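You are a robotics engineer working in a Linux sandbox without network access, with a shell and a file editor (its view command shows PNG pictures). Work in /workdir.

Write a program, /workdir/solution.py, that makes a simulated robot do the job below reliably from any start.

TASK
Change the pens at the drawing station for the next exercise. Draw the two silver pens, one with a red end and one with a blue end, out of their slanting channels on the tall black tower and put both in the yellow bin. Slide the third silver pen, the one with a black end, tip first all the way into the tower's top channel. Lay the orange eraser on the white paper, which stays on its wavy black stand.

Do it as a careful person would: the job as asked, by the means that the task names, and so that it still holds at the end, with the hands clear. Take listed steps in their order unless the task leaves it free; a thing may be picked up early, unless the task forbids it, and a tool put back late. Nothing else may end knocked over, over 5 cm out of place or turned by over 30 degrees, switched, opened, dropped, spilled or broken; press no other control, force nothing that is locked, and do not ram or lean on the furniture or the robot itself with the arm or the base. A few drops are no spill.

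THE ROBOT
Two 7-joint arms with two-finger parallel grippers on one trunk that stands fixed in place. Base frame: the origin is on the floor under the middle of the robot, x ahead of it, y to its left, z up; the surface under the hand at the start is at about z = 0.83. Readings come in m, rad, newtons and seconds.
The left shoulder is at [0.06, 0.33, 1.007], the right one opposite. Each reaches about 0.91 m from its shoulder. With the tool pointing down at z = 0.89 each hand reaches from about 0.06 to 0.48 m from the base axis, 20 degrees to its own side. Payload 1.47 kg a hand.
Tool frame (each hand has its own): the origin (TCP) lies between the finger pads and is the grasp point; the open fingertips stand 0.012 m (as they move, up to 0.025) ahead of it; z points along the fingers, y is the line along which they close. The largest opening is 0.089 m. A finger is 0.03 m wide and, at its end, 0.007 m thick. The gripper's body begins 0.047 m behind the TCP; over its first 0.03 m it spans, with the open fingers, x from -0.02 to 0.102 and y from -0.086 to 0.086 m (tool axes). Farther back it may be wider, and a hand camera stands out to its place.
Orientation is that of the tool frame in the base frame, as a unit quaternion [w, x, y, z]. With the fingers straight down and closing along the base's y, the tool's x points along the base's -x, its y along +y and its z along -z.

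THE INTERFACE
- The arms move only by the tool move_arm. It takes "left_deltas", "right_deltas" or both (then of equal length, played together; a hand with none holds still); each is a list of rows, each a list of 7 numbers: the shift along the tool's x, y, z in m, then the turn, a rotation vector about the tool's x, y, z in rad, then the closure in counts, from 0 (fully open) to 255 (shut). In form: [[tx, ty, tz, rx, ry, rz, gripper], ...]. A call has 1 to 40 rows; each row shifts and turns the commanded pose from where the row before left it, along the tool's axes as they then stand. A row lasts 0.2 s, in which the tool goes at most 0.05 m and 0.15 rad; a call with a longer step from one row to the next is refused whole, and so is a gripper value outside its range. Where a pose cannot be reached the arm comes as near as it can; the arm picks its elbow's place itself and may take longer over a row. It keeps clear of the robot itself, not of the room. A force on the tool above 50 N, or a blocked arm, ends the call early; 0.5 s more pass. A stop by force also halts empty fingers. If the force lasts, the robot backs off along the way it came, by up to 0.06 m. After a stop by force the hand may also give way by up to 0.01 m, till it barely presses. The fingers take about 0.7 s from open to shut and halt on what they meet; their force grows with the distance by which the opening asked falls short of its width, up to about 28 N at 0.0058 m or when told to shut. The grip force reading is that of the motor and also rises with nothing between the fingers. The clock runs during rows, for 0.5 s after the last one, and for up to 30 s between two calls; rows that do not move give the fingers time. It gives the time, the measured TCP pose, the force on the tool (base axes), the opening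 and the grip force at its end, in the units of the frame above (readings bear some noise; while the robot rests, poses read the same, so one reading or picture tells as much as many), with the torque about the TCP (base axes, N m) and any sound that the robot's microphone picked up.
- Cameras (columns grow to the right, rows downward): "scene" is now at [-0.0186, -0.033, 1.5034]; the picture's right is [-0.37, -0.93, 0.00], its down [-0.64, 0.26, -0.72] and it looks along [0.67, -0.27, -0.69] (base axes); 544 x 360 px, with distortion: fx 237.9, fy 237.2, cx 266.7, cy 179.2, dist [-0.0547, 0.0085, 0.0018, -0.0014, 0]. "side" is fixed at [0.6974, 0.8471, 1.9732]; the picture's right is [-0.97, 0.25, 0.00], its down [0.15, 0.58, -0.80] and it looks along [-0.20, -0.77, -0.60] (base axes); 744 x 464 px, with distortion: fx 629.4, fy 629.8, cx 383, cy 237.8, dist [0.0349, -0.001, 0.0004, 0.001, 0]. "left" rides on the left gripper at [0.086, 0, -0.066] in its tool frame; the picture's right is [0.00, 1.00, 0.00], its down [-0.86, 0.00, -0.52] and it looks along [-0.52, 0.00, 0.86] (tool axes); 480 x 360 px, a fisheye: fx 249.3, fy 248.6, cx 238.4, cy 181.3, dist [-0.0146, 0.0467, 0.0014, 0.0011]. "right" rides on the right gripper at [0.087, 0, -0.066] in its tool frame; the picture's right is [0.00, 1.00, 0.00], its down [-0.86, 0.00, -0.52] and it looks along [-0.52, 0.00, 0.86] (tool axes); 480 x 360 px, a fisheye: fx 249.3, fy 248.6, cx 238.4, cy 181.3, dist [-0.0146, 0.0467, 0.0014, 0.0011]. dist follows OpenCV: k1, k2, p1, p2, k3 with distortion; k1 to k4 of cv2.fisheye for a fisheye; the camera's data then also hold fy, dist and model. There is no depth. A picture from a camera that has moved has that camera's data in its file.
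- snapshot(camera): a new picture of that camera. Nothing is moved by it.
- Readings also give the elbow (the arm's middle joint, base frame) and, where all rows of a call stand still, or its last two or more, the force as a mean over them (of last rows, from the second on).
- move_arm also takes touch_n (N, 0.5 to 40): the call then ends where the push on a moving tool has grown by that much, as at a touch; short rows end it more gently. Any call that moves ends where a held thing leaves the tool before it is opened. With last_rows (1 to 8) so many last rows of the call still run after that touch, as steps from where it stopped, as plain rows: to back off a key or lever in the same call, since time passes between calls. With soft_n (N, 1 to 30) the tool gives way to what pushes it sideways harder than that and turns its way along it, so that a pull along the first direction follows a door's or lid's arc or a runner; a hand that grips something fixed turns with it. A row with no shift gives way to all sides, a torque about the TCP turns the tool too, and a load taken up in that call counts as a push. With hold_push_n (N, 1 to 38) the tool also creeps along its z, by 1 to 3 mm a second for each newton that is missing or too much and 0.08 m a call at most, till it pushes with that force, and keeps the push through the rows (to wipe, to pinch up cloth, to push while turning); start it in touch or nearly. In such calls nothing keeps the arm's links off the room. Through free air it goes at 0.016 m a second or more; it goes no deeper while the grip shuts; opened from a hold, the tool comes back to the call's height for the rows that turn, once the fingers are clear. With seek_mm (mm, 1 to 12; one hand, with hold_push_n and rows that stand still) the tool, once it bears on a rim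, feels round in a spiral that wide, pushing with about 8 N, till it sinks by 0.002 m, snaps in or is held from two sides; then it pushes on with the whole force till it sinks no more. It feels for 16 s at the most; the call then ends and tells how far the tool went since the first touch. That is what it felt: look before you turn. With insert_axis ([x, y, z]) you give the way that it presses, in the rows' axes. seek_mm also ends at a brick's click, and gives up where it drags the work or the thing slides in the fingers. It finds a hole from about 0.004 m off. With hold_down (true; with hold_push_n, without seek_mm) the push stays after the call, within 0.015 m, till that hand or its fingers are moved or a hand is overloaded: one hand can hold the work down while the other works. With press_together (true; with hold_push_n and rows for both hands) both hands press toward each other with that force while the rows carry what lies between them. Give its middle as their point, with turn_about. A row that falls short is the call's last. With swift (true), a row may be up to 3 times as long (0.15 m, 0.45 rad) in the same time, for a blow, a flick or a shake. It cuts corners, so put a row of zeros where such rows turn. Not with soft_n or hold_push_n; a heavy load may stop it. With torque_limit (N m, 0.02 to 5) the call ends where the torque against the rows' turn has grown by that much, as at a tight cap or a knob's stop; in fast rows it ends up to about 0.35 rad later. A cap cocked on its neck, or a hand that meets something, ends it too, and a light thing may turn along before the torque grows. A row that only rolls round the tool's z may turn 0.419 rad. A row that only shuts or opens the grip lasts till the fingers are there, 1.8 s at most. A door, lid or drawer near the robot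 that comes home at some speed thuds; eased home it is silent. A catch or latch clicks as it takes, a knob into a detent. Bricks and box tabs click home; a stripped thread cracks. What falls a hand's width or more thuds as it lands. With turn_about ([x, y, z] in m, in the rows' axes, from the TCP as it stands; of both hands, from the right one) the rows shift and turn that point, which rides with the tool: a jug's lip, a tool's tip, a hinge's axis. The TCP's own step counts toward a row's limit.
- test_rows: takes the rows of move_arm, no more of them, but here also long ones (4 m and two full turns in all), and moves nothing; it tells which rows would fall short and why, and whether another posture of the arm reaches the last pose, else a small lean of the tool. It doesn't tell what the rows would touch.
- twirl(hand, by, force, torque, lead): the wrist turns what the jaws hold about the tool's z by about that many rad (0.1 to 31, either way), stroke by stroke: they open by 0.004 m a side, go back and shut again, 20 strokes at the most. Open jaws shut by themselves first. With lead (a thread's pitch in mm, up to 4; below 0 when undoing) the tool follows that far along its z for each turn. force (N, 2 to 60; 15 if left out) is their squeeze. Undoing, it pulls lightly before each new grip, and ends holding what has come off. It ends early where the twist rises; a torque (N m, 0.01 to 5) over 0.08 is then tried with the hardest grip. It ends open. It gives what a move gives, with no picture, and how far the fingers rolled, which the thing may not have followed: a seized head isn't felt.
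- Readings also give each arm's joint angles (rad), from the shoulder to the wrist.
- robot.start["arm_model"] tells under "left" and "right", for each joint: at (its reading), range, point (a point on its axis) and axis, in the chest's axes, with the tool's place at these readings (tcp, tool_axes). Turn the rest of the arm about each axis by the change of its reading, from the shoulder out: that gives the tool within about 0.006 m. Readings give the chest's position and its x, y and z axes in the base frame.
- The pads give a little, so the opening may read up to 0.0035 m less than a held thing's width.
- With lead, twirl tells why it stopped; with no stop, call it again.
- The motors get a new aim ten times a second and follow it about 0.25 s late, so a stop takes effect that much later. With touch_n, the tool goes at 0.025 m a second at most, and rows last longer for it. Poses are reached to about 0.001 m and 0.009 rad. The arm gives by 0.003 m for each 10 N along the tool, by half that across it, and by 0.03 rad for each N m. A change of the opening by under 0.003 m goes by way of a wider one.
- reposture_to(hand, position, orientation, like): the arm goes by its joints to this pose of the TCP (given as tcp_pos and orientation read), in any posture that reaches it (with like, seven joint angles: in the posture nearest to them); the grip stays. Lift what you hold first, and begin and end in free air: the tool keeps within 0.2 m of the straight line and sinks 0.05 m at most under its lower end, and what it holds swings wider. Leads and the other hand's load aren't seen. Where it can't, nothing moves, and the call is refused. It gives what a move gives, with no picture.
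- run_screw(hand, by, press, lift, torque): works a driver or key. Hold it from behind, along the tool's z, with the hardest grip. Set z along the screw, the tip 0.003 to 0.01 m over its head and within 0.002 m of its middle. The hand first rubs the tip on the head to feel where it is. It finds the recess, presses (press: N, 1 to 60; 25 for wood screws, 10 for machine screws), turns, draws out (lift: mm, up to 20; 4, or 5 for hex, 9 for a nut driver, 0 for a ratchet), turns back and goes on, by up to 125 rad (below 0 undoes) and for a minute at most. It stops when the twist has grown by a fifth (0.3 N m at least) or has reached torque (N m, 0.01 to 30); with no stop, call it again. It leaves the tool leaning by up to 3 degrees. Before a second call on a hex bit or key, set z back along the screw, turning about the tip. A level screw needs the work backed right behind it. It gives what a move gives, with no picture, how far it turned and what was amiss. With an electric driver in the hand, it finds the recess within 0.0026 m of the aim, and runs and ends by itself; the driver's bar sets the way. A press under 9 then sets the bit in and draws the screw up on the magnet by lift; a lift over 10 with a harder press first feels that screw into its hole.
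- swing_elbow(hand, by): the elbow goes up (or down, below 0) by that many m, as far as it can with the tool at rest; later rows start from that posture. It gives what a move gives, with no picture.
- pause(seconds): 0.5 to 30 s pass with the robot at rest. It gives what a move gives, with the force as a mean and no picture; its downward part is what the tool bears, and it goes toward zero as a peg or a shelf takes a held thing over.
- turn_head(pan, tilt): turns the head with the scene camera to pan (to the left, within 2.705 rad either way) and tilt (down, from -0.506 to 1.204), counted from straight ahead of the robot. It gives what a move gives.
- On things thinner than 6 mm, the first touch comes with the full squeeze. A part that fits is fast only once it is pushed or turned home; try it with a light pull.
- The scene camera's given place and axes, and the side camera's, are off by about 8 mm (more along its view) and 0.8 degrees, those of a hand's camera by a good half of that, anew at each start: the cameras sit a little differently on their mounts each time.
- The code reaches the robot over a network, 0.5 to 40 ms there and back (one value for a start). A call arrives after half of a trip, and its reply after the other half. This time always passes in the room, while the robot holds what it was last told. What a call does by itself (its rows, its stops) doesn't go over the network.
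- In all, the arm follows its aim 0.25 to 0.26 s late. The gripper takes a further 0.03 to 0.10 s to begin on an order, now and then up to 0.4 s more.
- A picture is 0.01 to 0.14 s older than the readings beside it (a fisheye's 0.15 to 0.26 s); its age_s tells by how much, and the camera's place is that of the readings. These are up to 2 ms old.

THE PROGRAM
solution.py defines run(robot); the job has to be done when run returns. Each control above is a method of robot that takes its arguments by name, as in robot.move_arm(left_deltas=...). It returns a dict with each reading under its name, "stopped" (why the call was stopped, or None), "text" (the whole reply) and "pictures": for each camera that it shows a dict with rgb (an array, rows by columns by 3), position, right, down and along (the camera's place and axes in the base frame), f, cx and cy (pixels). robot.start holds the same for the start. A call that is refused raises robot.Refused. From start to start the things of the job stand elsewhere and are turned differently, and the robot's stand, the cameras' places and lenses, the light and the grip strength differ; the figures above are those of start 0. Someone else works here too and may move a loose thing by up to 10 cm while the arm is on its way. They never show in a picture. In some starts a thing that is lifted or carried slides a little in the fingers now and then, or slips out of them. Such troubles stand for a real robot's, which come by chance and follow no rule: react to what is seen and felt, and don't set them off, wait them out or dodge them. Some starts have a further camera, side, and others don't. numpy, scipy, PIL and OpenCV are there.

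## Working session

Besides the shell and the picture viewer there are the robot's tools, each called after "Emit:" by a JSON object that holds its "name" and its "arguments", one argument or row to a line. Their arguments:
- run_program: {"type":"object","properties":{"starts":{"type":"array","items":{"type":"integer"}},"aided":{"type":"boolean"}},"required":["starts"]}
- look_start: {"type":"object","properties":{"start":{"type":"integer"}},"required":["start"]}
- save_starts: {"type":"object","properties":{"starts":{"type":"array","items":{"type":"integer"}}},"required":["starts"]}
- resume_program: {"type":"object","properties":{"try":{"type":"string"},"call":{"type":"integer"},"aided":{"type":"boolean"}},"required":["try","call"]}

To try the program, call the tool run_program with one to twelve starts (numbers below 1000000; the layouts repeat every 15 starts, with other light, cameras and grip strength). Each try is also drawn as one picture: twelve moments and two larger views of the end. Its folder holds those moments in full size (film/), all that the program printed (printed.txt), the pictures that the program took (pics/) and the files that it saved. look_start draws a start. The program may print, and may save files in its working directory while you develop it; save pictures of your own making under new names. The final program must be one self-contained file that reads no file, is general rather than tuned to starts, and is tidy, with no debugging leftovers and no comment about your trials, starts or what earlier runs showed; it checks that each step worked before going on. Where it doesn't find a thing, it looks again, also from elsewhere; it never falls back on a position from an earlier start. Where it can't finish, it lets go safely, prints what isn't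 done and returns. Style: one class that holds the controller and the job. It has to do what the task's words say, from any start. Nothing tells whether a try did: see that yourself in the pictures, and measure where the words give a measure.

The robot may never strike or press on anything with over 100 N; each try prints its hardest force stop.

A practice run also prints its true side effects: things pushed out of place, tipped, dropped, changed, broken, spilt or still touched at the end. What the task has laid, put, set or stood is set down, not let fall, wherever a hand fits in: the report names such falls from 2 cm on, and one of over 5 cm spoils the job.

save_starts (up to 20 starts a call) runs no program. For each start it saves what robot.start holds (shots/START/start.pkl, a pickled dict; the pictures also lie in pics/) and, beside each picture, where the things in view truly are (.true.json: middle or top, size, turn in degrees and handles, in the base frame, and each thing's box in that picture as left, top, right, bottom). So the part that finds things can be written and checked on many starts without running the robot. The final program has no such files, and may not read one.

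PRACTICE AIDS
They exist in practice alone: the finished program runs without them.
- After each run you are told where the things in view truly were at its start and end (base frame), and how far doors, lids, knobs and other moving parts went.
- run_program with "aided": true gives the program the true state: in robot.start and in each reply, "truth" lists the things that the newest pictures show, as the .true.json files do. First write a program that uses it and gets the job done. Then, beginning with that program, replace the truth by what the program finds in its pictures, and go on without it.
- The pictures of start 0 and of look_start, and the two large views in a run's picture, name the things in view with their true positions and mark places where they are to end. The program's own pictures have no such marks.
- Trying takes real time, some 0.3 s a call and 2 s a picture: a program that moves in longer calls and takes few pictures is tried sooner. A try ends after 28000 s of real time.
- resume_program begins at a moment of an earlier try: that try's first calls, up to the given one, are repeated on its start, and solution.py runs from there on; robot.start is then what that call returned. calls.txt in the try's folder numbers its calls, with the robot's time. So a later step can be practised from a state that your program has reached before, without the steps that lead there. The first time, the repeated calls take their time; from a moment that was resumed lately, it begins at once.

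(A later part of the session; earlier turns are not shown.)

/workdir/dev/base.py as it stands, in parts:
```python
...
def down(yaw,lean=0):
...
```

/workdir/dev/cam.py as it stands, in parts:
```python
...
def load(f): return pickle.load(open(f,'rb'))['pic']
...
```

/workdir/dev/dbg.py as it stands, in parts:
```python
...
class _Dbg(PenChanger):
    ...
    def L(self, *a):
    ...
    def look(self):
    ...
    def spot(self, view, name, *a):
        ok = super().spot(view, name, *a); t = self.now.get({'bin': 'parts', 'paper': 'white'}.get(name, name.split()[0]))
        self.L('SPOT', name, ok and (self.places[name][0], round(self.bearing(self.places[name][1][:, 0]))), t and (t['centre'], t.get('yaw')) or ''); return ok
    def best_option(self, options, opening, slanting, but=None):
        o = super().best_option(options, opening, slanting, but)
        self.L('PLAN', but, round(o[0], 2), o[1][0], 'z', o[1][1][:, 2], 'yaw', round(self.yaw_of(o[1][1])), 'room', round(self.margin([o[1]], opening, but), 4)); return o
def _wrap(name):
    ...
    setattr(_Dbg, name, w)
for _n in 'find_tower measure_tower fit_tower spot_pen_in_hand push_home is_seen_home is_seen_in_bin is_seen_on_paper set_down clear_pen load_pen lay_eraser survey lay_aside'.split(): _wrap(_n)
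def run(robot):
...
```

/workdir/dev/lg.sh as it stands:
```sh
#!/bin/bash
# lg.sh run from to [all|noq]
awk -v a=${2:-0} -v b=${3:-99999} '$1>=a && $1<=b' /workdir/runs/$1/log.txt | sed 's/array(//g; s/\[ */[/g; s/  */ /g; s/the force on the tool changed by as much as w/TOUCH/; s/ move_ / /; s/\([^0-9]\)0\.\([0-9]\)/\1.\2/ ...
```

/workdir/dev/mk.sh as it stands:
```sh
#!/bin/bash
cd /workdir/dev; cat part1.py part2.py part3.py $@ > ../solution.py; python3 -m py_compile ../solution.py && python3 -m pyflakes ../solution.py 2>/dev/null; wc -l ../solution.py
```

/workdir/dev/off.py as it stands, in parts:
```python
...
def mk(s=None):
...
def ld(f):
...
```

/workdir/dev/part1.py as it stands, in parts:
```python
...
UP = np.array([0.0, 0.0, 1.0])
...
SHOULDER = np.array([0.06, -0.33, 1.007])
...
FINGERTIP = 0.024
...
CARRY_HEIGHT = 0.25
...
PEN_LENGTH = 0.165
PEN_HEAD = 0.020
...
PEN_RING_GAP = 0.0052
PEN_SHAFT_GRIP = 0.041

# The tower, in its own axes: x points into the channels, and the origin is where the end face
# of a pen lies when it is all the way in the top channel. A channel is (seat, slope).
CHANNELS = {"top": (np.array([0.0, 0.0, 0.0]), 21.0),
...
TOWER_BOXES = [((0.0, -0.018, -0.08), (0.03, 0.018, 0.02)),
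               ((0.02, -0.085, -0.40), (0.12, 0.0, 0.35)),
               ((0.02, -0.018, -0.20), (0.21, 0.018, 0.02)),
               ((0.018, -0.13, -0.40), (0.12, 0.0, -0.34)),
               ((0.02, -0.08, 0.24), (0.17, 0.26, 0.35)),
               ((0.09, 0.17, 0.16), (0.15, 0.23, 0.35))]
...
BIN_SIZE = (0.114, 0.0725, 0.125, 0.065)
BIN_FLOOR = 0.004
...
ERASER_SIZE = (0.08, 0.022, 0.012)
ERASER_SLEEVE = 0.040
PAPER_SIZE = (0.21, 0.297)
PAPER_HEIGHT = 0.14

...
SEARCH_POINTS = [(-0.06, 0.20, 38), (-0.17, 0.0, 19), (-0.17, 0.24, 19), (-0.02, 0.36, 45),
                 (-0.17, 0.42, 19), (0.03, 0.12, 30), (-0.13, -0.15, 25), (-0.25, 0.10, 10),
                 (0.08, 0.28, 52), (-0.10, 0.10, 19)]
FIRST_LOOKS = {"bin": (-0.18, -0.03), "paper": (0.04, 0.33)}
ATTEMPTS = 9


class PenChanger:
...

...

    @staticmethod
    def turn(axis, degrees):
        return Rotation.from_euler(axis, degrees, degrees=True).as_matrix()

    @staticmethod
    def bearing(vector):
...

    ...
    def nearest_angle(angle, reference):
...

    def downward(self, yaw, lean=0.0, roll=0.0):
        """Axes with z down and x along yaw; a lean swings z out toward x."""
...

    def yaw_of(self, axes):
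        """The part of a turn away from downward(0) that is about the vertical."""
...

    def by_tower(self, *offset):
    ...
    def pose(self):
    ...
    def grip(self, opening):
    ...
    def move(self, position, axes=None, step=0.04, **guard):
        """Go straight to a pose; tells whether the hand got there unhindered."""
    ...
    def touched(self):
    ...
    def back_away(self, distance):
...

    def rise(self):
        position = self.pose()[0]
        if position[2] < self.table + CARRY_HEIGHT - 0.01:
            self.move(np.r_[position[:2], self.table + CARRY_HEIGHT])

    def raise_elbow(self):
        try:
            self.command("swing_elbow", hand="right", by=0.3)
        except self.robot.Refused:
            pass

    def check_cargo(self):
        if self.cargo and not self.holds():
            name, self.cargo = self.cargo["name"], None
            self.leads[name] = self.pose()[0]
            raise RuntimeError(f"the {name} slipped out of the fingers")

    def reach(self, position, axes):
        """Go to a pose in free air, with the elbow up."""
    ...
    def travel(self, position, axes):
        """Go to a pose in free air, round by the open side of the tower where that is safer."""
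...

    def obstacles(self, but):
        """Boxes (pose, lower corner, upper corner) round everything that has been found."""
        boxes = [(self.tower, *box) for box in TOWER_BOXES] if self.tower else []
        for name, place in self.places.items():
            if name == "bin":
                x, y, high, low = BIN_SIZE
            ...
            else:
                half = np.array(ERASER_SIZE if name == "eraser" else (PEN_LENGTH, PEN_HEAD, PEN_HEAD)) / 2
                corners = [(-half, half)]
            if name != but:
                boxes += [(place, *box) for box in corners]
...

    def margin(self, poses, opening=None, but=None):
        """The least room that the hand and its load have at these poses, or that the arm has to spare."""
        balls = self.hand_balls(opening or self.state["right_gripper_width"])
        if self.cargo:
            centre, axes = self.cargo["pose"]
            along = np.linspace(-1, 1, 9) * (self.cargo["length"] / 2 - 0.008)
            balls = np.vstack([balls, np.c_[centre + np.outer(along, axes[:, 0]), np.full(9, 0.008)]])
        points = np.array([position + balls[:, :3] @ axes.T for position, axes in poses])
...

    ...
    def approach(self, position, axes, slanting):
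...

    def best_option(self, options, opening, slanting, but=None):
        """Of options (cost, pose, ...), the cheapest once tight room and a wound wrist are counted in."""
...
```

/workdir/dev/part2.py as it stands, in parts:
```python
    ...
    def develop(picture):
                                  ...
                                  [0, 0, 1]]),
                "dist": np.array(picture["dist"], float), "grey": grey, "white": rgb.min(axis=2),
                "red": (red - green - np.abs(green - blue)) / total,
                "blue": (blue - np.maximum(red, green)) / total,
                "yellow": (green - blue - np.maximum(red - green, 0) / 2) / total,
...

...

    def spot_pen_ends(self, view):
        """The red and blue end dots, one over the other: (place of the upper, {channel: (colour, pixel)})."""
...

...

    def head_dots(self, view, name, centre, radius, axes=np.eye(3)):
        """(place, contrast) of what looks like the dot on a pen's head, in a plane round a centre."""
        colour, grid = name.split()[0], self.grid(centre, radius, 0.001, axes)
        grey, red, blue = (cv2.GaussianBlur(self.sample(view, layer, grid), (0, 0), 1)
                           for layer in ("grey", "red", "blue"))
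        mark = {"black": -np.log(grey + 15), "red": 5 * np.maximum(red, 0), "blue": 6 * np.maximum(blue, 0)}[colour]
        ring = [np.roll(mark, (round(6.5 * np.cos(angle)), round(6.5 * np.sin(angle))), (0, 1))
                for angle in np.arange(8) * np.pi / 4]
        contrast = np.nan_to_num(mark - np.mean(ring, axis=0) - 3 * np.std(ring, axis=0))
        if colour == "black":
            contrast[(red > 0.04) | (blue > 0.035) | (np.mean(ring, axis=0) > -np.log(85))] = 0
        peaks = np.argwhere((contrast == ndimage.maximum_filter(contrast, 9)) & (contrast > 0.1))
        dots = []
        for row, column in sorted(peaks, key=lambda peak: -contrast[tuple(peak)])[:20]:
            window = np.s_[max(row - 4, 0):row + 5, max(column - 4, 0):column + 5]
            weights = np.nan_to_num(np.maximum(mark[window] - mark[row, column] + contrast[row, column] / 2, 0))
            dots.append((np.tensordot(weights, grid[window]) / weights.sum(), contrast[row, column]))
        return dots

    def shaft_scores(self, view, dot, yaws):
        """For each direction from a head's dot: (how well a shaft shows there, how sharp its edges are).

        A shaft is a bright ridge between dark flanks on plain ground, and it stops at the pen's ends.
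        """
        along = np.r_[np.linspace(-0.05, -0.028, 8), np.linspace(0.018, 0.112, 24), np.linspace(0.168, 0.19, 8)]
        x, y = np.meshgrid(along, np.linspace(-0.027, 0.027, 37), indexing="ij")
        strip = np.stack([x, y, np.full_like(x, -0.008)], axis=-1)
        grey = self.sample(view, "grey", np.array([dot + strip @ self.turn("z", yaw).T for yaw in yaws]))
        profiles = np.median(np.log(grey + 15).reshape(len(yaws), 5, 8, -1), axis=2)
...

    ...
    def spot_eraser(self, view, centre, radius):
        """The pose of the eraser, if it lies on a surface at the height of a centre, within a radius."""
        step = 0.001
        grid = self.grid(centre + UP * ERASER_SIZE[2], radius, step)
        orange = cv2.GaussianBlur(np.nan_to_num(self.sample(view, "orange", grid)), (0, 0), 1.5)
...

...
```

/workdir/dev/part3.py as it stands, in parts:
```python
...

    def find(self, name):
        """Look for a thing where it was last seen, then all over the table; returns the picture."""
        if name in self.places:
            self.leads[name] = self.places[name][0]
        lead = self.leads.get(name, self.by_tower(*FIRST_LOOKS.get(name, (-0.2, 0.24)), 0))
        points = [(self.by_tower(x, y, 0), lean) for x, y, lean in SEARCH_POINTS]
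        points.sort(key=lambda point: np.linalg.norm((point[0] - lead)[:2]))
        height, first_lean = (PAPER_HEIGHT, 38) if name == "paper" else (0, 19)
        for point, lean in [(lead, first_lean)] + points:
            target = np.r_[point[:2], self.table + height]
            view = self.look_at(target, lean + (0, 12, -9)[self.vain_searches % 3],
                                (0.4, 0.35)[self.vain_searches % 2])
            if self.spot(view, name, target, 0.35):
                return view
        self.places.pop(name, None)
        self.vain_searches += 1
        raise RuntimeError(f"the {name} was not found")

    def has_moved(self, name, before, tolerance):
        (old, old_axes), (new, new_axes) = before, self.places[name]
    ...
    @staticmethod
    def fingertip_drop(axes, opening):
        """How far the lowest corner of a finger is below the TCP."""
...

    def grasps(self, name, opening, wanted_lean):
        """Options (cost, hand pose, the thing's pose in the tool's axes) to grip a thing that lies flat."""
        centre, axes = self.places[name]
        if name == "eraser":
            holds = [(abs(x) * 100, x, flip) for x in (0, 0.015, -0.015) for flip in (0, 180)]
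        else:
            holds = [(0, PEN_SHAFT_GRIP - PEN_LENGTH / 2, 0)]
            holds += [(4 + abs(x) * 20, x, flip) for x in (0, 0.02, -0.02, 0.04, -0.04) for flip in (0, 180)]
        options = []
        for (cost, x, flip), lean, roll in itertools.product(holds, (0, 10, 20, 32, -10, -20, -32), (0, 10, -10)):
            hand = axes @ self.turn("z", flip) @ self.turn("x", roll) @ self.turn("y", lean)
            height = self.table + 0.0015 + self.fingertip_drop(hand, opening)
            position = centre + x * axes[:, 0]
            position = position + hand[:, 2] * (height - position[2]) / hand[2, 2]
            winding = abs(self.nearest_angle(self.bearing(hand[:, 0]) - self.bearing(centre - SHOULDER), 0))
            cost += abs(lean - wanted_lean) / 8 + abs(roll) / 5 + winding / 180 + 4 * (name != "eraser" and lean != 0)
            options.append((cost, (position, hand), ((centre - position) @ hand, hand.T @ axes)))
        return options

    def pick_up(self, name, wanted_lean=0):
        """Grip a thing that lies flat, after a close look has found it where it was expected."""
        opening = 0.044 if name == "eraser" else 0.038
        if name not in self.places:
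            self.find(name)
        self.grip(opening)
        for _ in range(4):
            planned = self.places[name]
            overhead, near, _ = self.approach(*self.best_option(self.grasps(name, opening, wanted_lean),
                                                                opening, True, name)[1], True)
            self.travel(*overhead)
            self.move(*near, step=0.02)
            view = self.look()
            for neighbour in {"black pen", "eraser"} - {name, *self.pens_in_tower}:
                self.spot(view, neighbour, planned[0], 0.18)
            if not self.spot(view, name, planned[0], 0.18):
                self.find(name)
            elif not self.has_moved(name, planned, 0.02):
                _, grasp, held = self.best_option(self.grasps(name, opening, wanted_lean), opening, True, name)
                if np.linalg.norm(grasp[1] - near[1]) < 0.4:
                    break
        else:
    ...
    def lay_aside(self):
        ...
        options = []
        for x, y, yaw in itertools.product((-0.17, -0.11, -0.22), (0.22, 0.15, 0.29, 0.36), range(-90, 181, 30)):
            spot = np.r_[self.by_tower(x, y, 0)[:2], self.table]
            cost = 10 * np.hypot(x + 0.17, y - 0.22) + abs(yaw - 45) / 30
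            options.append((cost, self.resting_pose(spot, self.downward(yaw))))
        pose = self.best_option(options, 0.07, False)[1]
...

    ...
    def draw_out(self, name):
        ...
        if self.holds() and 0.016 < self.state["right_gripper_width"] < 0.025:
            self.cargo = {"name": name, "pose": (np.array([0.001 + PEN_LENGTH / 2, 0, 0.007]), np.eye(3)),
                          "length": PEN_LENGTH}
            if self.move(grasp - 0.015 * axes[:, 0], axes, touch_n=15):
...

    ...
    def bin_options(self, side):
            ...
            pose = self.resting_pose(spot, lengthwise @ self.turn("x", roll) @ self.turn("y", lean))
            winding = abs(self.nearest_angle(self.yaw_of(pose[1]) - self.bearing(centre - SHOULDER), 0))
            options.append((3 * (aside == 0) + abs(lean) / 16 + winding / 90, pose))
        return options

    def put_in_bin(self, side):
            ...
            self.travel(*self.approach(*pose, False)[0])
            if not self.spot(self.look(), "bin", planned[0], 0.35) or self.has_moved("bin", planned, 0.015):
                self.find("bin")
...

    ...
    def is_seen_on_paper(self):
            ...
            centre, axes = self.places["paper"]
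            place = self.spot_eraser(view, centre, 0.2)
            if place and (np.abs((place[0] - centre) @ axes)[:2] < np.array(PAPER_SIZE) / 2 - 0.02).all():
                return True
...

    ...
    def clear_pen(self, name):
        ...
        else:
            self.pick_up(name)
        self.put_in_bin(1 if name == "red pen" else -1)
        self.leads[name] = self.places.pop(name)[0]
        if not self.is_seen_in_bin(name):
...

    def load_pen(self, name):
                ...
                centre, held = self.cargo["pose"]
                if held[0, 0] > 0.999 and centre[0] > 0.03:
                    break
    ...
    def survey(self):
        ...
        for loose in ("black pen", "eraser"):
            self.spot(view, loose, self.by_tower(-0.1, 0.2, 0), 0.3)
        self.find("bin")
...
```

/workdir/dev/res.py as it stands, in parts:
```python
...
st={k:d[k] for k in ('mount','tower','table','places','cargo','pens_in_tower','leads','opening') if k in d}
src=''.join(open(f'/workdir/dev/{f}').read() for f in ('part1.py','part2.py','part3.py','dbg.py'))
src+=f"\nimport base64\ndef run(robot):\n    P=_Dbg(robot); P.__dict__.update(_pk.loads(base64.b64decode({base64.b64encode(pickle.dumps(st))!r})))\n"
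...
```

```bash
cd /workdir/dev && mkdir -p bak && cp part*.py bak/ && cat > ed.py <<'EOF'
def sub(f,a,b):
    s=open(f).read(); assert s.count(a)==1,(f,a,s.count(a)); open(f,'w').write(s.replace(a,b))
def fn(f,name,new):
    import re
    s=open(f).read(); m=re.search(r'(    @staticmethod\n)?    def %s\(.*?\n(?=\n    (?:def |@|# ---)|\n\ndef |\n*\Z)'%name,s,re.S); assert m,name
    open(f,'w').write(s[:m.start()]+new.lstrip('\n')+s[m.end():])
EOF
python3 - <<'EOF'
from ed import *
sub('part1.py','''PEN_SHAFT_GRIP = 0.041
''','''PEN_SHAFT_GRIP = 0.041
# A lying thing has x along it and z down. The dot on top of a pen's head, from the pen's middle:
PEN_DOT = np.array([(PEN_HEAD - PEN_LENGTH) / 2, 0, -0.012])
''')
sub('part1.py','''FIRST_LOOKS = {"bin": (-0.18, -0.03), "paper": (0.04, 0.33)}
''','''FIRST_LOOKS = {"bin": (-0.18, -0.03), "paper": (0.04, 0.33)}
OPEN_TABLE = (-0.17, 0.22)
''')
fn('part1.py','rise','''
    def rise(self):
        """Go up to the carrying height, after a step aside where something is overhead."""
        position, axes = self.pose()
        top = np.r_[position[:2], self.table + CARRY_HEIGHT]
        if position[2] > top[2] - 0.01:
            return

        def room(aside):
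            line = np.vstack([np.linspace(position, position + aside, 5)[1:],
                              np.linspace(position, top, 10)[1:] + aside])
            return min(self.margin([(point, axes) for point in line]), 0.003)

        aside = max([np.zeros(3)] + self.shifts((0.03, 0.06, 0.1)), key=room)
        if aside.any():
            self.move(position + aside, step=0.015)
        self.move(top + aside, step=0.03)
''')
sub('part1.py','''    def yaw_of(self''','''    def shifts(self, sizes):
        return [size * self.turn("z", yaw)[:, 0] for size in sizes for yaw in range(0, 360, 30)]

    def yaw_of(self''')
sub('part1.py','''        boxes = [(self.tower, *box) for box in TOWER_BOXES] if self.tower else []
''','''        boxes = [(self.tower, *box) for box in TOWER_BOXES] if self.tower else []
        boxes.append(((self.table * UP, np.eye(3)), (-2, -2, -1), (2, 2, -0.008)))
''')
sub('part1.py','''    def margin(self, poses, opening=None, but=None):''','''    def margin(self, poses, opening=None, but=None, load=None):''')
sub('part1.py','''        if self.cargo:
            centre, axes = self.cargo["pose"]
            along = np.linspace(-1, 1, 9) * (self.cargo["length"] / 2 - 0.008)
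''','''        load = load or self.cargo
        if load:
            centre, axes = load["pose"]
            along = np.linspace(-1, 1, 9) * (self.size_of(load["name"])[0] / 2 - 0.008)
''')
sub('part1.py','''                half = np.array(ERASER_SIZE if name == "eraser" else (PEN_LENGTH, PEN_HEAD, PEN_HEAD)) / 2
                corners = [(-half, half)]
''','''                corners = [(-self.size_of(name) / 2, self.size_of(name) / 2)]
''')
sub('part1.py','''    def obstacles(self, but):''','''    @staticmethod
    def size_of(name):
        return np.array(ERASER_SIZE if name == "eraser" else (PEN_LENGTH, 0.018, 0.018))

    def obstacles(self, but):''')
fn('part1.py','best_option','''
    def best_option(self, options, opening, slanting, but=None, least_room=-0.012):
        """Of options (cost, pose, ...), the cheapest once tight room and a wound wrist count too."""
        best, best_cost = None, np.inf
        for option in sorted(options, key=lambda option: option[0]):
            cost, (position, axes) = option[:2]
            if cost >= best_cost:
                break
            overhead, near, there = (pose[0] for pose in self.approach(position, axes, slanting))
            line = np.vstack([np.linspace(overhead, near, 7), np.linspace(near, there, 9)])
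            room = self.margin([(point, axes) for point in line], opening, but)
            cost += 400 * max(0, 0.008 - room) + 2000 * max(0, -room)
            cost += max(0, self.winding(position, axes) - 150) / 2
            if room > least_room and cost < best_cost:
                best, best_cost = option, cost
        if best is None and least_room < -0.01:
            raise RuntimeError("there is no room for the hand")
        return best

    def winding(self, position, axes):
        """About how far the last joint is from the middle of its range at a pose."""
        return abs(self.nearest_angle(self.yaw_of(axes) - self.bearing(position - SHOULDER), 0))
''')
# vision
sub('part2.py','''"grey": grey, "white": rgb.min(axis=2),
''','''"grey": grey, "white": rgb.min(axis=2),
                "r": red, "g": green, "b": blue,
''')
fn('part2.py','head_dots','''
    def head_dots(self, view, name, centre, radius, axes=np.eye(3)):
        """(place, contrast) of what looks like the dot on a pen's head, in a plane round a centre."""
        grid = self.grid(centre, radius, 0.001, axes)
        middle = np.log(cv2.GaussianBlur(np.dstack([self.sample(view, layer, grid) for layer in "rgb"]),
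                                         (0, 0), 1) + 15)
        ring = np.array([np.roll(middle, (round(6.5 * np.cos(angle)), round(6.5 * np.sin(angle))), (0, 1))
                         for angle in np.arange(8) * np.pi / 4])
        red, green, blue = np.moveaxis(np.nan_to_num(middle - ring.mean(axis=0)), 2, 0)
        tint = {"red pen": red - green - 0.08, "blue pen": blue - red - 0.06,
                "black pen": np.minimum(0.08 - (red - green), 0.06 - (blue - red))}[name]
        contrast = np.nan_to_num(-green - 3 * ring[..., 1].std(axis=0))
        if name == "black pen":
            contrast[ring[..., 1].mean(axis=0) < np.log(80)] = 0
        else:
            contrast = np.minimum(contrast + 2.5 * tint, -2 * green)
        peaks = np.argwhere((contrast == ndimage.maximum_filter(contrast, 9)) & (contrast > 0.1) & (tint > 0))
        dots = []
        for row, column in sorted(peaks, key=lambda peak: -contrast[tuple(peak)])[:20]:
            window = np.s_[max(row - 4, 0):row + 5, max(column - 4, 0):column + 5]
            weights = np.maximum(green[row, column] / 2 - green[window], 0)
            dots.append((np.tensordot(weights, grid[window]) / weights.sum(), contrast[row, column]))
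        return dots
''')
sub('part2.py','''    def shaft_scores(self, view, dot, yaws):''','''    def shaft_scores(self, view, dot, axes, yaws):''')
sub('part2.py','''np.full_like(x, -0.008)], axis=-1)
        grey = self.sample(view, "grey", np.array([dot + strip @ self.turn("z", yaw).T for yaw in yaws]))''','''np.full_like(x, 0.008)], axis=-1)
        grey = self.sample(view, "grey", np.array([dot + strip @ (axes @ self.turn("z", yaw)).T for yaw in yaws]))''')
fn('part2.py','spot_pen','''
    def spot_pen(self, view, name, plane, radius, least_score=4.5):
        """The pose of a pen that lies in the x-y plane of a pose, with its head within a radius."""
        centre, axes = plane
        best, best_score = None, least_score
        yaws = np.arange(0, 360, 2.5)
        for dot, contrast in self.head_dots(view, name, centre + PEN_DOT[2] * axes[:, 2], radius, axes):
            scores = self.shaft_scores(view, dot, axes, yaws)[0] * np.sqrt(min(contrast, 0.7))
            if scores.max() > best_score:
                best, best_score = (dot, yaws[scores.argmax()]), scores.max()
        if best is None:
            return None
        dot, yaws = best[0], best[1] + np.arange(-5, 5.1, 0.25)
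        axes = axes @ self.turn("z", yaws[self.shaft_scores(view, dot, axes, yaws)[1].argmax()])
        return dot - axes @ PEN_DOT, axes

    def pen_from_sightings(self, sightings):
        """A pen's pose in space, from pairs (the camera's place, the pose that the pen seems to have)."""
        eyes = np.array([eye for eye, _ in sightings])
        rays = np.array([centre + axes @ PEN_DOT for _, (centre, axes) in sightings]) - eyes
        rays /= np.linalg.norm(rays, axis=1, keepdims=True)
        across = np.eye(3) - rays[:, :, None] * rays[:, None]
        dot = np.linalg.solve(across.sum(axis=0), np.einsum("nij,nj->i", across, eyes))
        seeming = np.array([axes[:, 0] for _, (_, axes) in sightings])
        along = np.linalg.svd(np.cross(rays, seeming))[2][-1]
        along *= np.sign(along @ seeming[0])
        slope, lift = np.degrees(np.arcsin(along[2])), dot[2] - self.table - 0.021
        lowest = lift + min(0, 0.15 * along[2])
        if (np.linalg.norm(np.einsum("nij,nj->ni", across, dot - eyes), axis=1).max() > 0.004
                or (seeming @ seeming[0]).min() < 0.7 or not -0.025 < lowest < 0.05 or lift < -0.012):
            return None
        if abs(slope) < 6 and lift < 0.009:
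            slope, dot = 0, dot - lift * UP
        axes = self.downward(self.bearing(along), slope)
        return dot - axes @ PEN_DOT, axes
''')
sub('part2.py','''        grid = self.grid(centre + UP * ERASER_SIZE[2], radius, step)''','''        grid = self.grid(centre + UP * ERASER_SIZE[2] / 2, radius, step)''')
sub('part2.py','''"""The pose of the eraser, if it lies on a surface at the height of a centre, within a radius."""''','''"""The pose of the eraser, if it lies at the height of a centre and within a radius of it."""''')
EOF
cat > ot10.py <<'EOF'
from off import *
import glob
for run,k,rng in (('011_start9','black',(13,40)),('009_start0','red',(13,30))):
  S=[]
  for f in sorted(glob.glob(f'/workdir/runs/{run}/v*.pkl'))[rng[0]:rng[1]]:
    v,T,d=ld(f);P=mk();P.mount=d['mount'];P.table=d['table']
    if k not in T: continue
    c=np.array(T[k]['centre']);out=[]
    for h in (0.009,0.06):
        r=P.spot_pen(v,k+' pen',(np.r_[c[:2],P.table+h],P.downward(0)),0.2,2)
        if r:
            dot=r[0]+r[1]@PEN_DOT;con=max(c_ for p,c_ in P.head_dots(v,k+' pen',dot,0.015));sc=P.shaft_scores(v,dot,r[1],np.arange(-5,6,2.5))[0].max()*min(con,.7)**.5
            out.append(f"{dot[:2]} {P.bearing(r[1][:,0]):.0f} con {con:.2f} sc {sc:.1f}")
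            if h<0.01: S.append((P.eye(v)[0],r))
        else: out.append('-')
    print(f[-8:],P.eye(v)[0],c,out)
EOF
python3 ot10.py
```

```text
v014.pkl [ 0.454 -0.15   1.228] [ 0.419 -0.211  0.874] ['[ 0.409 -0.293] 85 con 0.64 sc 13.6', '[ 0.415 -0.274] 85 con 0.59 sc 14.2']
v015.pkl [ 0.517 -0.431  1.032] [ 0.419 -0.211  0.874] ['[ 0.475 -0.317] -75 con 0.12 sc 4.6', '[ 0.474 -0.354] -72 con 0.15 sc 3.3']
v016.pkl [ 0.506 -0.324  1.031] [ 0.419 -0.211  0.874] ['-', '[ 0.473 -0.323] -73 con 0.16 sc 4.5']
v017.pkl [ 0.489 -0.382  1.23 ] [ 0.419 -0.211  0.874] ['[ 0.403 -0.26 ] 77 con 0.70 sc 20.9', '[ 0.414 -0.276] 76 con 0.80 sc 11.4']
v018.pkl [ 0.43  -0.124  1.031] [ 0.419 -0.211  0.874] ['[ 0.423 -0.141] -93 con 0.13 sc 2.9', '[ 0.414 -0.29 ] 87 con 0.59 sc 11.4']
v019.pkl [ 0.423 -0.171  1.23 ] [ 0.419 -0.211  0.874] ['[ 0.416 -0.288] 88 con 0.77 sc 18.8', '[ 0.417 -0.273] 88 con 0.73 sc 16.8']
v020.pkl [ 0.424 -0.127  1.03 ] [ 0.419 -0.211  0.874] ['[ 0.412 -0.353] 88 con 0.12 sc 5.0', '[ 0.416 -0.289] 87 con 0.55 sc 9.8']
v021.pkl [ 0.451 -0.263  1.032] [ 0.419 -0.211  0.874] ['[ 0.396 -0.269] 78 con 0.60 sc 18.7', '[ 0.412 -0.267] 78 con 0.63 sc 14.6']
v022.pkl [ 0.389 -0.143  1.032] [ 0.419 -0.211  0.874] ['[ 0.487 -0.263] -2 con 0.14 sc 3.5', '-']
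v023.pkl [ 0.414 -0.198  1.23 ] [ 0.419 -0.211  0.874] ['[ 0.418 -0.283] 88 con 0.82 sc 20.3', '[ 0.418 -0.271] 88 con 0.76 sc 19.1']
v024.pkl [ 0.423 -0.119  1.031] [ 0.419 -0.211  0.874] ['[ 0.422 -0.14 ] -92 con 0.17 sc 4.0', '[ 0.416 -0.29 ] 88 con 0.55 sc 12.5']
v025.pkl [ 0.423 -0.122  1.015] [ 0.419 -0.211  0.874] ['[ 0.422 -0.141] -92 con 0.19 sc 4.6', '[ 0.416 -0.294] 88 con 0.57 sc 13.4']
v026.pkl [ 0.42  -0.285  1.229] [ 0.419 -0.211  0.874] ['[ 0.417 -0.263] 87 con 0.84 sc 19.1', '[ 0.417 -0.28 ] 87 con 0.62 sc 16.4']Traceback (most recent call last):
  File "/workdir/dev/ot10.py", line 12, in <module>
    dot=r[0]+r[1]@PEN_DOT;con=max(c_ for p,c_ in P.head_dots(v,k+' pen',dot,0.015));sc=P.shaft_scores(v,dot,r[1],np.arange(-5,6,2.5))[0].max()*min(con,.7)**.5
                              ~~~^^^^^^^^^^^^^^^^^^^^^^^^^^^^^^^^^^^^^^^^^^^^^^^^^^
ValueError: max() iterable argument is empty
```

```bash
cd /workdir/dev && python3 - <<'EOF'
from ed import *
fn('part3.py','spot','''
    def spot(self, view, name, plane, radius):
        """Note where a thing is, if it shows in this picture; tells whether it does."""
        if name == "bin":
            place = self.spot_bin(view)
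        elif name == "paper":
            place = self.spot_paper(view)
        elif name == "eraser":
            place = self.spot_eraser(view, plane[0], radius)
        else:
            place = self.spot_pen(view, name, plane, radius)
        if place is None or np.linalg.norm((place[0] - SHOULDER)[:2]) > 0.85 or place[0][0] < 0.15:
            return False
        self.places[name] = place
        return True

    def on_table(self, name, point):
        """The plane in which a thing lies on the table, round a point."""
        return np.r_[point[:2], self.table + self.size_of(name)[2] / 2], self.downward(0)

    def confirm_pen(self, view, name):
        """Look at a pen from either side as well, for it may lie on something or lean on it."""
        (centre, axes), (position, hand) = self.places.pop(name), self.pose()
        plane = self.on_table(name, centre + axes @ PEN_DOT)
        sightings = [(self.eye(view)[0], (centre, axes))]
        for side in (0.07, -0.07):
            if self.margin([(position + side * axes[:, 1], hand)]) > 0.005:
                self.travel(position + side * axes[:, 1], hand)
                view = self.look()
                place = self.spot_pen(view, name, plane, 0.08, least_score=3.5)
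                if place:
                    sightings.append((self.eye(view)[0], place))
        for count in (3, 2):
            for chosen in itertools.combinations(sightings, count):
                place = self.pen_from_sightings(chosen)
                if place:
                    self.places[name] = place
                    return True
        return False
''')
fn('part3.py','find','''
    def find(self, name):
        """Look for a thing where it was last seen, then all over the table; returns the picture."""
        if name in self.places:
            self.leads[name] = self.places[name][0]
        lead = self.leads.get(name, self.by_tower(*FIRST_LOOKS.get(name, OPEN_TABLE), 0))
        points = [(self.by_tower(x, y, 0), lean) for x, y, lean in SEARCH_POINTS]
        points.sort(key=lambda point: np.linalg.norm((point[0] - lead)[:2]))
        height, first_lean = (PAPER_HEIGHT, 38) if name == "paper" else (0, 19)
        for point, lean in [(lead, first_lean)] + points:
            view = self.look_at(np.r_[point[:2], self.table + height], lean + (0, 12, -9)[self.vain_searches % 3],
                                (0.4, 0.34)[self.vain_searches % 2])
            if self.spot(view, name, self.on_table(name, point), 0.35):
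                if "pen" not in name or self.confirm_pen(view, name):
                    return view
        self.places.pop(name, None)
        self.vain_searches += 1
        raise RuntimeError(f"the {name} was not found")
''')
fn('part3.py','grasps','''
    def grasps(self, name, opening, wanted_lean):
        """Options (cost, hand pose, the thing's pose in the tool's axes) to grip a thing that lies."""
        centre, axes = self.places[name]
        if name == "eraser":
            holds = [(abs(x) * 150, x, flip) for x in (0, 0.012, -0.012) for flip in (0, 180)]
        else:
            holds = [(0, PEN_SHAFT_GRIP - PEN_LENGTH / 2, 0)]
            holds += [(4 + abs(x) * 20, x, flip) for x in (0, 0.02, -0.02, 0.04, -0.04) for flip in (0, 180)]
        options = []
        for (cost, x, flip), lean, roll in itertools.product(holds, (0, 10, 20, 32, -10, -20, -32), (0, 10, -10)):
            hand = axes @ self.turn("z", flip) @ self.turn("x", roll) @ self.turn("y", lean)
            underside = centre + axes @ (x, 0, self.size_of(name)[2] / 2 - 0.0015)
            position = centre + x * axes[:, 0]
            for ground, normal in ((underside, -axes[:, 2]), ((self.table + 0.0015) * UP, UP)):
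                lack = self.fingertip_drop(hand, opening, normal) - (position - ground) @ normal
                position = position + hand[:, 2] * max(lack, 0) / (hand[:, 2] @ normal)
            cost += abs(lean - wanted_lean) / 8 + abs(roll) / 5 + self.winding(position, hand) / 180
            cost += 4 * (name != "eraser" and lean != 0)
            if hand[2, 2] < -0.6:
                options.append((cost, (position, hand), ((centre - position) @ hand, hand.T @ axes)))
        return options

    def drag_clear(self, name):
        """Press the shut fingers on a thing that cannot be gripped and draw it toward free room."""
        centre, axes = self.places[name]
        top = -self.size_of(name)[2] / 2
        if name == "eraser":
            contacts = [(abs(x) * 150, (x, 0, top)) for x in (0, 0.012, -0.012)]
        else:
            contacts = [(0, PEN_DOT)] + [(2, (x, 0, top)) for x in (0, 0.04, -0.04)]
        options = []
        for (cost, contact), yaw, roll in itertools.product(contacts, range(0, 360, 30),
                                                            (0, 20, -20, 35, -35, 48, -48, 60, -60)):
            hand, point = self.downward(yaw, 0, roll), centre + axes @ contact
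            position = point - hand @ (-0.007 * np.sign(hand[2, 1].round(3)), 0, FINGERTIP)[::1] * 0
            position = point - hand @ (0, -0.007 * np.sign(hand[2, 1].round(3)), FINGERTIP)
            options.append((cost + abs(roll) / 15 + 40 * point[2] + self.winding(position, hand) / 180, (position, hand)))
        position, hand = self.best_option(options, 0.001, True, name)[1]
        load = {"name": name, "pose": ((centre - position) @ hand, hand.T @ axes)}
        upright = [self.downward(self.bearing(axes[:, 0]) + flip) for flip in (0, 180)]

        def merit(shift):
            swept = self.margin([(position + share * shift, hand) for share in (0.3, 0.6, 1)], 0.001, name, load)
            room = max(self.margin([(centre + shift + 0.04 * UP, hand)], 0.04, name) for hand in upright)
            astray = np.linalg.norm((centre + shift - self.by_tower(*OPEN_TABLE, 0))[:2])
            return 3 * min(swept, 0) + min(room, 0.025) - 0.1 * astray

        shift = max(self.shifts((0.035, 0.07)), key=merit)
        position = position - 0.003 * shift / np.linalg.norm(shift)
        overhead, near, _ = self.approach(position + 0.008 * UP, hand, True)
        self.grip(0)
        self.travel(*overhead)
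        self.move(*near, step=0.02)
        if self.move(position + 0.008 * UP, hand, touch_n=5):
            self.move(position - 0.012 * UP, hand, touch_n=3)
            self.move(self.pose()[0] + shift, step=0.006, hold_push_n=4, insert_axis=(-hand[2]).tolist())
        self.places[name] = centre + shift, axes
        self.move(self.pose()[0] + 0.015 * UP - 0.015 * hand[:, 2], step=0.01)
        self.find(name)
''')
sub('part3.py','''            position = point - hand @ (-0.007 * np.sign(hand[2, 1].round(3)), 0, FINGERTIP)[::1] * 0
''','')
fn('part3.py','fingertip_drop','''
    @staticmethod
    def fingertip_drop(axes, opening, normal=UP):
        """How far the lowest corner of a finger is below the TCP."""
        return np.abs(normal @ axes) @ [0.015, opening / 2 + 0.007, FINGERTIP]
''')
fn('part3.py','pick_up','''
    def line_up(self, name, opening, wanted_lean):
        """Bring the open hand near a thing till a close look finds it as expected; returns the grasp."""
        for _ in range(6):
            planned = self.places[name]
            option = self.best_option(self.grasps(name, opening, wanted_lean), opening, True, name, 0)
            if option is None:
                self.drag_clear(name)
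                continue
            overhead, near, _ = self.approach(*option[1], True)
            self.grip(opening)
            self.travel(*overhead)
            self.move(*near, step=0.02)
            view = self.look()
            for other in LOOSE_THINGS:
                if other != name and other not in self.pens_in_tower:
                    self.spot(view, other, self.on_table(other, planned[0]), 0.16)
            if not self.spot(view, name, planned, 0.18):
                self.find(name)
            elif not self.has_moved(name, planned, 0.02):
                option = self.best_option(self.grasps(name, opening, wanted_lean), opening, True, name, -0.002)
                if option and np.linalg.norm(option[1][1] - near[1]) < 0.4:
                    return option[1:]
            elif "pen" in name:
                self.find(name)
        raise RuntimeError(f"the hand cannot be lined up with the {name}")

    def pick_up(self, name, wanted_lean=0):
        opening, least, most = (0.044, 0.008, 0.026) if name == "eraser" else (0.038, 0.012, 0.018)
        if name not in self.places:
            self.find(name)
        (position, axes), held = self.line_up(name, opening, wanted_lean)
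        place = self.places[name]
        self.move(position - 0.06 * axes[:, 2], axes, step=0.015)
        self.move(position, axes, touch_n=6)
        if self.touched():
            self.back_away(0.0015)
        if np.linalg.norm(self.pose()[0] - position) < 0.008:
            self.grip(0)
        if self.holds() and least < self.state["right_gripper_width"] < most:
            self.cargo = {"name": name, "pose": held, "lay flat": abs(place[1][2, 0]) < 0.01}
            del self.places[name]
            self.back_away(0.05)
            self.rise()
            self.check_cargo()
            return
        self.grip(opening)
        self.back_away(0.05)
        self.find(name)
        if not self.has_moved(name, place, 0.008):
            self.drag_clear(name)
        raise RuntimeError(f"the fingers missed the {name}")
''')
sub('part1.py','''ERASER_SLEEVE = 0.040
''','''ERASER_SLEEVE = 0.040
LOOSE_THINGS = ("red pen", "blue pen", "black pen", "eraser")
''')
sub('part3.py','''            self.cargo = {"name": name, "pose": (np.array([0.001 + PEN_LENGTH / 2, 0, 0.007]), np.eye(3)),
                          "length": PEN_LENGTH}''','''            self.cargo = {"name": name, "pose": (np.array([0.001 + PEN_LENGTH / 2, 0, 0.007]), np.eye(3))}''')
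sub('part3.py','''                if held[0, 0] > 0.999 and centre[0] > 0.03:''','''                if self.cargo["lay flat"] and held[0, 0] > 0.999 and centre[0] > 0.03:''')
sub('part3.py','''            winding = abs(self.nearest_angle(self.yaw_of(pose[1]) - self.bearing(centre - SHOULDER), 0))
            options.append((3 * (aside == 0) + abs(lean) / 16 + winding / 90, pose))''','''            options.append((3 * (aside == 0) + abs(lean) / 16 + self.winding(*pose) / 90, pose))''')
sub('part3.py','''"bin", planned[0], 0.35)''','''"bin", planned, 0.35)''')
fn('part3.py','is_seen_in_bin','''
    def is_inside_bin(self, pen):
        (centre, axes), (middle, bin_axes) = pen, self.places["bin"]
        ends = (centre + np.outer((-0.08, 0.08), axes[:, 0]) - middle) @ bin_axes
        return (np.abs(ends) < np.array(BIN_SIZE[:3]) + 0.002).all()

    def is_seen_in_bin(self, name):
        """Whether the dot on a pen's head shows on the floor of the bin, and no end of it outside."""
        view = self.find("bin")
        centre, axes = self.places["bin"]
        for shift in (0.05, -0.05, None):
            if self.spot(view, name, self.on_table(name, centre), 0.15):
                return self.is_inside_bin(self.places[name])
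            for dot, contrast in self.head_dots(view, name, centre + (BIN_FLOOR + PEN_HEAD) * UP, 0.15):
                if contrast > 0.25 and (np.abs((dot - centre) @ axes)[:2] < BIN_SIZE[:2]).all():
                    return True
            if shift:
                view = self.look_at(centre + shift * axes[:, 0], distance=0.33)
        return False
''')
sub('part3.py','''            place = self.spot_eraser(view, centre, 0.2)
            if place and (np.abs((place[0] - centre) @ axes)[:2] < np.array(PAPER_SIZE) / 2 - 0.02).all():''','''            place = self.spot_eraser(view, centre + UP * ERASER_SIZE[2] / 2, 0.2)
            if place and (np.abs((place[0] - centre) @ axes)[:2] < np.array(PAPER_SIZE) / 2 - 0.01).all():''')
sub('part3.py','''        else:
            self.pick_up(name)
        self.put_in_bin''','''        else:
            self.find(name)
            if self.is_inside_bin(self.places[name]):
                return
            self.pick_up(name)
        self.put_in_bin''')
sub('part3.py','''            self.spot(view, loose, self.by_tower(-0.1, 0.2, 0), 0.3)''','''            self.spot(view, loose, self.on_table(loose, self.by_tower(*OPEN_TABLE, 0)), 0.3)''')
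sub('part3.py','''        for x, y, yaw in itertools.product((-0.17, -0.11, -0.22), (0.22, 0.15, 0.29, 0.36), range(-90, 181, 30)):
            spot = np.r_[self.by_tower(x, y, 0)[:2], self.table]
            cost = 10 * np.hypot(x + 0.17, y - 0.22) + abs(yaw - 45) / 30
''','''        for x, y, yaw in itertools.product((0, 0.05, -0.05), (0, -0.07, 0.07, 0.14), range(-90, 181, 30)):
            spot = np.r_[self.by_tower(OPEN_TABLE[0] + x, OPEN_TABLE[1] + y, 0)[:2], self.table]
            cost = 10 * np.hypot(x, y) + abs(yaw - 45) / 30
''')
sub('dbg.py','''    def best_option(self, options, opening, slanting, but=None):
        o = super().best_option(options, opening, slanting, but)
''','''    def best_option(self, options, opening, slanting, but=None, *a):
        o = super().best_option(options, opening, slanting, but, *a)
        if o is None: self.L('PLAN none'); return o
''')
sub('dbg.py','''ok and (self.places[name][0], round(self.bearing(self.places[name][1][:, 0]))), t and (t['centre'], t.get('yaw')) or ''); return ok''','''ok and (self.places[name][0], round(self.bearing(self.places[name][1][:, 0]))), t and (t['centre'], t.get('yaw'), t.get('tilt')) or ''); return ok
    def confirm_pen(self, view, name):
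        ok = super().confirm_pen(view, name); t = self.now.get(name.split()[0])
        self.L('SPOT3', name, ok and (self.places[name][0], round(self.bearing(self.places[name][1][:, 0])), round(np.degrees(np.arcsin(self.places[name][1][2, 0])))), t and (t['centre'], t.get('yaw'), t.get('tilt')) or ''); return ok''')
sub('dbg.py','''survey lay_aside\'''','''survey lay_aside drag_clear\'''')
EOF
cat > drop.py <<'EOF'
# ---- forced drops, practice only
class _Drop(_Dbg):
    rng = None; fate = None; drops = {}
    def command(self, control, **kw):
        if _Drop.rng is None: _Drop.rng = np.random.default_rng(int(abs(self.robot.start['pictures']['right']['rgb'].astype(int).sum())))
        st = [f.name for f in _tb.extract_stack()]
        rows = kw.get('right_deltas')
        if not self.cargo: self.fate = None
        elif rows and self.holds() and 'touch_n' not in kw and ('rise' in st or 'reach' in st or ('draw_out' in st and len(rows) > 5)):
            n = self.cargo['name']
            if self.fate is None:
                self.fate = self.rng.uniform(0.02, 0.55) if self.drops.get(n, 0) < MAXDROP[n.split()[0]] and 'lay_aside' not in st else 99
                if 'draw_out' in st: self.fate += 0.08
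            for i, r in enumerate(rows):
                self.fate -= np.linalg.norm(r[:3]) + 0.05 * np.linalg.norm(r[3:6])
                if self.fate < 0:
                    self.fate = 99; self.drops[n] = self.drops.get(n, 0) + 1
                    rows = rows[:i] + [list(q[:6]) + [150.] for q in rows[i:i + 3]]
                    super().command(control, right_deltas=rows); self.L('FAIL forced drop', n)
                    super().command('move_arm', right_deltas=[[0, 0, 0, 0, 0, 0, 255]])
                    self.state['stopped'] = 'the held thing left the tool'
                    return
        super().command(control, **kw)
MAXDROP = {'red': 1, 'blue': 1, 'black': 2, 'eraser': 2}
def run(robot):
    _Drop(robot).run()
EOF
./mk.sh dbg.py; python3 res.py 011_start9 14 /dev/stdin <<'EOF'
P.opening = 0; P.leads['black pen'] = P.pose()[0]
print(P.attempt(4, P.load_pen, 'black pen'))
EOF
```

```text
1233 ../solution.py
call 88 55
```

Emit:
{"name": "resume_program", "arguments": {
  "try": "011_start9",
  "call": 88,
  "aided": true
}}

```text
start 9: the program ran to its end; ended at 209 s after 38 calls; force stops 0; side effects: none; picture: runs/014_start9/film.png
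truly, at the start (base frame, m): red plotting pen middle [0.725, -0.365, 1.187], turned -29.0 degrees; parts bin middle [0.502, -0.361, 0.892], turned -161.0 degrees; blue plotting pen middle [0.727, -0.362, 1.129], turned 35.0 degrees; black plotting pen middle [0.45, -0.112, 0.839], turned 90.0 degrees; top pen channel top [0.791, -0.363, 1.162], turned 0.0 degrees; eraser middle [0.374, -0.001, 0.836], turned -50.0 degrees; white paper middle [0.713, -0.01, 0.969]; aluminium cube middle [0.489, 0.347, 0.85], turned 91.0 degrees; aluminium cube middle [0.489, 0.305, 0.85], turned 90.0 degrees; aluminium cube middle [0.489, 0.389, 0.85], turned 89.0 degrees; aluminium cube middle [0.531, 0.347, 0.85], turned 91.0 degrees; aluminium cube middle [0.531, 0.305, 0.85], turned 89.0 degrees; aluminium cube middle [0.531, 0.389, 0.85], turned 89.0 degrees; aluminium cube middle [0.573, 0.347, 0.85], turned 90.0 degrees; aluminium cube middle [0.573, 0.305, 0.85], turned 89.0 degrees; silver cube tray middle [0.531, 0.347, 0.835], turned 90.0 degrees
truly, at the end (base frame, m): red plotting pen middle [0.489, -0.396, 0.843], turned -164.0 degrees; parts bin middle [0.502, -0.361, 0.892], turned -161.0 degrees; blue plotting pen middle [0.727, -0.362, 1.129], turned 35.0 degrees; black plotting pen middle [0.728, -0.365, 1.186], turned 78.0 degrees; top pen channel top [0.791, -0.363, 1.162], turned 0.0 degrees; eraser middle [0.374, -0.001, 0.836], turned -50.0 degrees; white paper middle [0.713, -0.01, 0.969]; aluminium cube middle [0.686, -0.402, 0.971], turned 90.0 degrees; reference pin middle [0.764, -0.165, 1.459], slid to 0.0 (shut 0.0, open 0.035); aluminium cube middle [0.489, 0.347, 0.85], turned 91.0 degrees; aluminium cube middle [0.489, 0.305, 0.85], turned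 90.0 degrees; aluminium cube middle [0.489, 0.389, 0.85], turned 89.0 degrees; aluminium cube middle [0.531, 0.347, 0.85], turned 91.0 degrees; aluminium cube middle [0.531, 0.305, 0.85], turned 89.0 degrees; aluminium cube middle [0.531, 0.389, 0.85], turned 89.0 degrees; aluminium cube middle [0.573, 0.347, 0.85], turned 90.0 degrees
truly, parts that move: reference pin slides from 0 (shut) to 35 (open) mm: 0 at the start, 0 to 0 on the way, 0 at the end
True
```

```bash
cd /workdir && dev/lg.sh $(ls runs | tail -1) | cut -c1-150 | grep -v 'SPOT [a-z ]*False'; cd dev;  python3 res.py 011_start0 18 /dev/stdin <<'EOF'
P.opening = 0; P.leads['black pen'] = P.pose()[0]
print(P.attempt(4, P.load_pen, 'black pen'))
EOF
```

```text
151.7 LOOK v001 find 
151.7 SPOT black pen ([.452, -.112, .839]), 90) ([.45, -.112, .839], 90.0, 89)
155.7 LOOK v002 confirm_pen 
159.9 LOOK v003 confirm_pen 
159.9 SPOT3 black pen ([.452, -.112, .839]), 90, 0) ([.45, -.112, .839], 90.0, 89)
159.9 PLAN black pen .36 [.452 -.153 .856] z [0. 0. -1.] yaw 90 room .0105
167.4 LOOK v004 line_up 
167.4 SPOT blue pen ([.446, -.165, .839]), 89) ([.727, -.362, 1.129], 35.0, 74)
167.4 SPOT black pen ([.451, -.111, .839]), 90) ([.45, -.112, .839], 90.0, 89)
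167.4 PLAN black pen .36 [.451 -.152 .856] z [0. 0. -1.] yaw 90 room .0042
182.9 LOOK v005 spot_pen_in_hand IN [40.9 .2 16.7] tilt 69
182.9 RET spot_pen_in_hand [.04 0. .015]
204.1 load_pen>push_home [.636 -.357 1.221] F [-1.9, -1.2, -.1] w .0073 stopped in row 4 (right hand): the force on t 
206.2 RET push_home True
208.9 LOOK v006 is_seen_home 
208.9 RET is_seen_home True
208.9 RET load_pen None
call 119 21
```

Emit:
{"name": "resume_program", "arguments": {
  "try": "011_start0",
  "call": 119,
  "aided": true
}}

```text
start 0: the program ran to its end; ended at 265 s after 59 calls; force stops 0; side effects: none; picture: runs/015_start0/film.png
truly, at the start (base frame, m): red plotting pen middle [0.625, -0.365, 1.187], turned -29.0 degrees; parts bin middle [0.296, -0.487, 0.892], turned 87.0 degrees; blue plotting pen middle [0.627, -0.362, 1.129], turned 35.0 degrees; black plotting pen middle [0.35, -0.112, 0.839], turned 90.0 degrees; top pen channel top [0.691, -0.363, 1.162], turned 0.0 degrees; eraser middle [0.279, 0.008, 0.836], turned 97.0 degrees; white paper middle [0.613, -0.01, 0.969]; aluminium cube middle [0.389, 0.347, 0.85], turned 91.0 degrees; aluminium cube middle [0.389, 0.305, 0.85], turned 90.0 degrees; aluminium cube middle [0.389, 0.389, 0.85], turned 89.0 degrees; aluminium cube middle [0.431, 0.347, 0.85], turned 91.0 degrees; aluminium cube middle [0.431, 0.305, 0.85], turned 89.0 degrees; aluminium cube middle [0.431, 0.389, 0.85], turned 89.0 degrees; aluminium cube middle [0.473, 0.347, 0.85], turned 90.0 degrees; aluminium cube middle [0.473, 0.305, 0.85], turned 89.0 degrees; silver cube tray middle [0.431, 0.347, 0.835], turned 90.0 degrees
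truly, at the end (base frame, m): red plotting pen middle [0.306, -0.511, 0.843], turned -92.0 degrees; parts bin middle [0.296, -0.487, 0.892], turned 87.0 degrees; black plotting pen middle [0.627, -0.364, 1.187], turned -97.0 degrees; top pen channel top [0.691, -0.363, 1.162], turned 0.0 degrees; eraser middle [0.279, 0.008, 0.836], turned 97.0 degrees; white paper middle [0.613, -0.01, 0.969]; aluminium cube middle [0.586, -0.402, 0.971], turned 90.0 degrees; reference pin middle [0.664, -0.165, 1.459], slid to 0.0 (shut 0.0, open 0.035); aluminium cube middle [0.389, 0.347, 0.85], turned 91.0 degrees; aluminium cube middle [0.389, 0.305, 0.85], turned 90.0 degrees; aluminium cube middle [0.389, 0.389, 0.85], turned 89.0 degrees; aluminium cube middle [0.431, 0.347, 0.85], turned 91.0 degrees; aluminium cube middle [0.431, 0.305, 0.85], turned 89.0 degrees; aluminium cube middle [0.431, 0.389, 0.85], turned 89.0 degrees; aluminium cube middle [0.473, 0.347, 0.85], turned 90.0 degrees; aluminium cube middle [0.473, 0.305, 0.85], turned 89.0 degrees
truly, parts that move: reference pin slides from 0 (shut) to 35 (open) mm: 0 at the start, 0 to 0 on the way, 0 at the end
True
```

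```bash
cd /workdir && dev/lg.sh $(ls runs | tail -1) | cut -c1-150 | grep -v 'SPOT [a-z ]*False'
```

```text
179.4 LOOK v001 find 
179.4 SPOT black pen ([.51 , -.094, .839]), 105) ([.511, -.094, .839], -76.0, 89)
183.2 LOOK v002 confirm_pen 
186.8 LOOK v003 confirm_pen 
186.8 SPOT3 black pen ([.51 , -.094, .839]), 105, 0) ([.511, -.094, .839], -76.0, 89)
186.8 PLAN none
186.8 PLAN black pen 37.63 [.516 -.164 .872] z [.743 -0. -.669] yaw 90 room .0148
202.4 pick_up>line_up>drag_clear [.52 -.163 .871] F [-.4, .2, .4] w .0 stopped in row 1 (right hand): the force on t 
213.2 LOOK v004 find 
213.2 SPOT black pen ([.451, -.092, .839]), 97) ([.451, -.093, .839], -83.0, 89)
216.0 LOOK v005 confirm_pen 
219.5 LOOK v006 confirm_pen 
219.5 SPOT3 black pen ([.452, -.092, .839]), 97, 0) ([.451, -.093, .839], -83.0, 89)
219.5 RET drag_clear None
219.5 PLAN black pen 2.39 [.453 -.133 .86 ] z [.172 .02 -.985] yaw 97 room .0109
226.7 LOOK v007 line_up 
226.7 SPOT black pen ([.451, -.091, .839]), 97) ([.451, -.093, .839], -83.0, 89)
226.7 PLAN black pen 2.39 [.452 -.133 .86 ] z [.172 .021 -.985] yaw 97 room .0109
241.1 LOOK v008 spot_pen_in_hand IN [39.5 -.2 22.8] tilt 69
241.1 RET spot_pen_in_hand [.04 0. .021]
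261.3 load_pen>push_home [.536 -.355 1.221] F [-1.2, .4, .2] w .0078 stopped in row 4 (right hand): the force on t 
263.3 RET push_home True
265.2 LOOK v009 is_seen_home 
265.2 RET is_seen_home True
265.2 RET load_pen None
```

```bash
cd /workdir/dev && ./mk.sh dbg.py drop.py
```

```text
1259 ../solution.py
```

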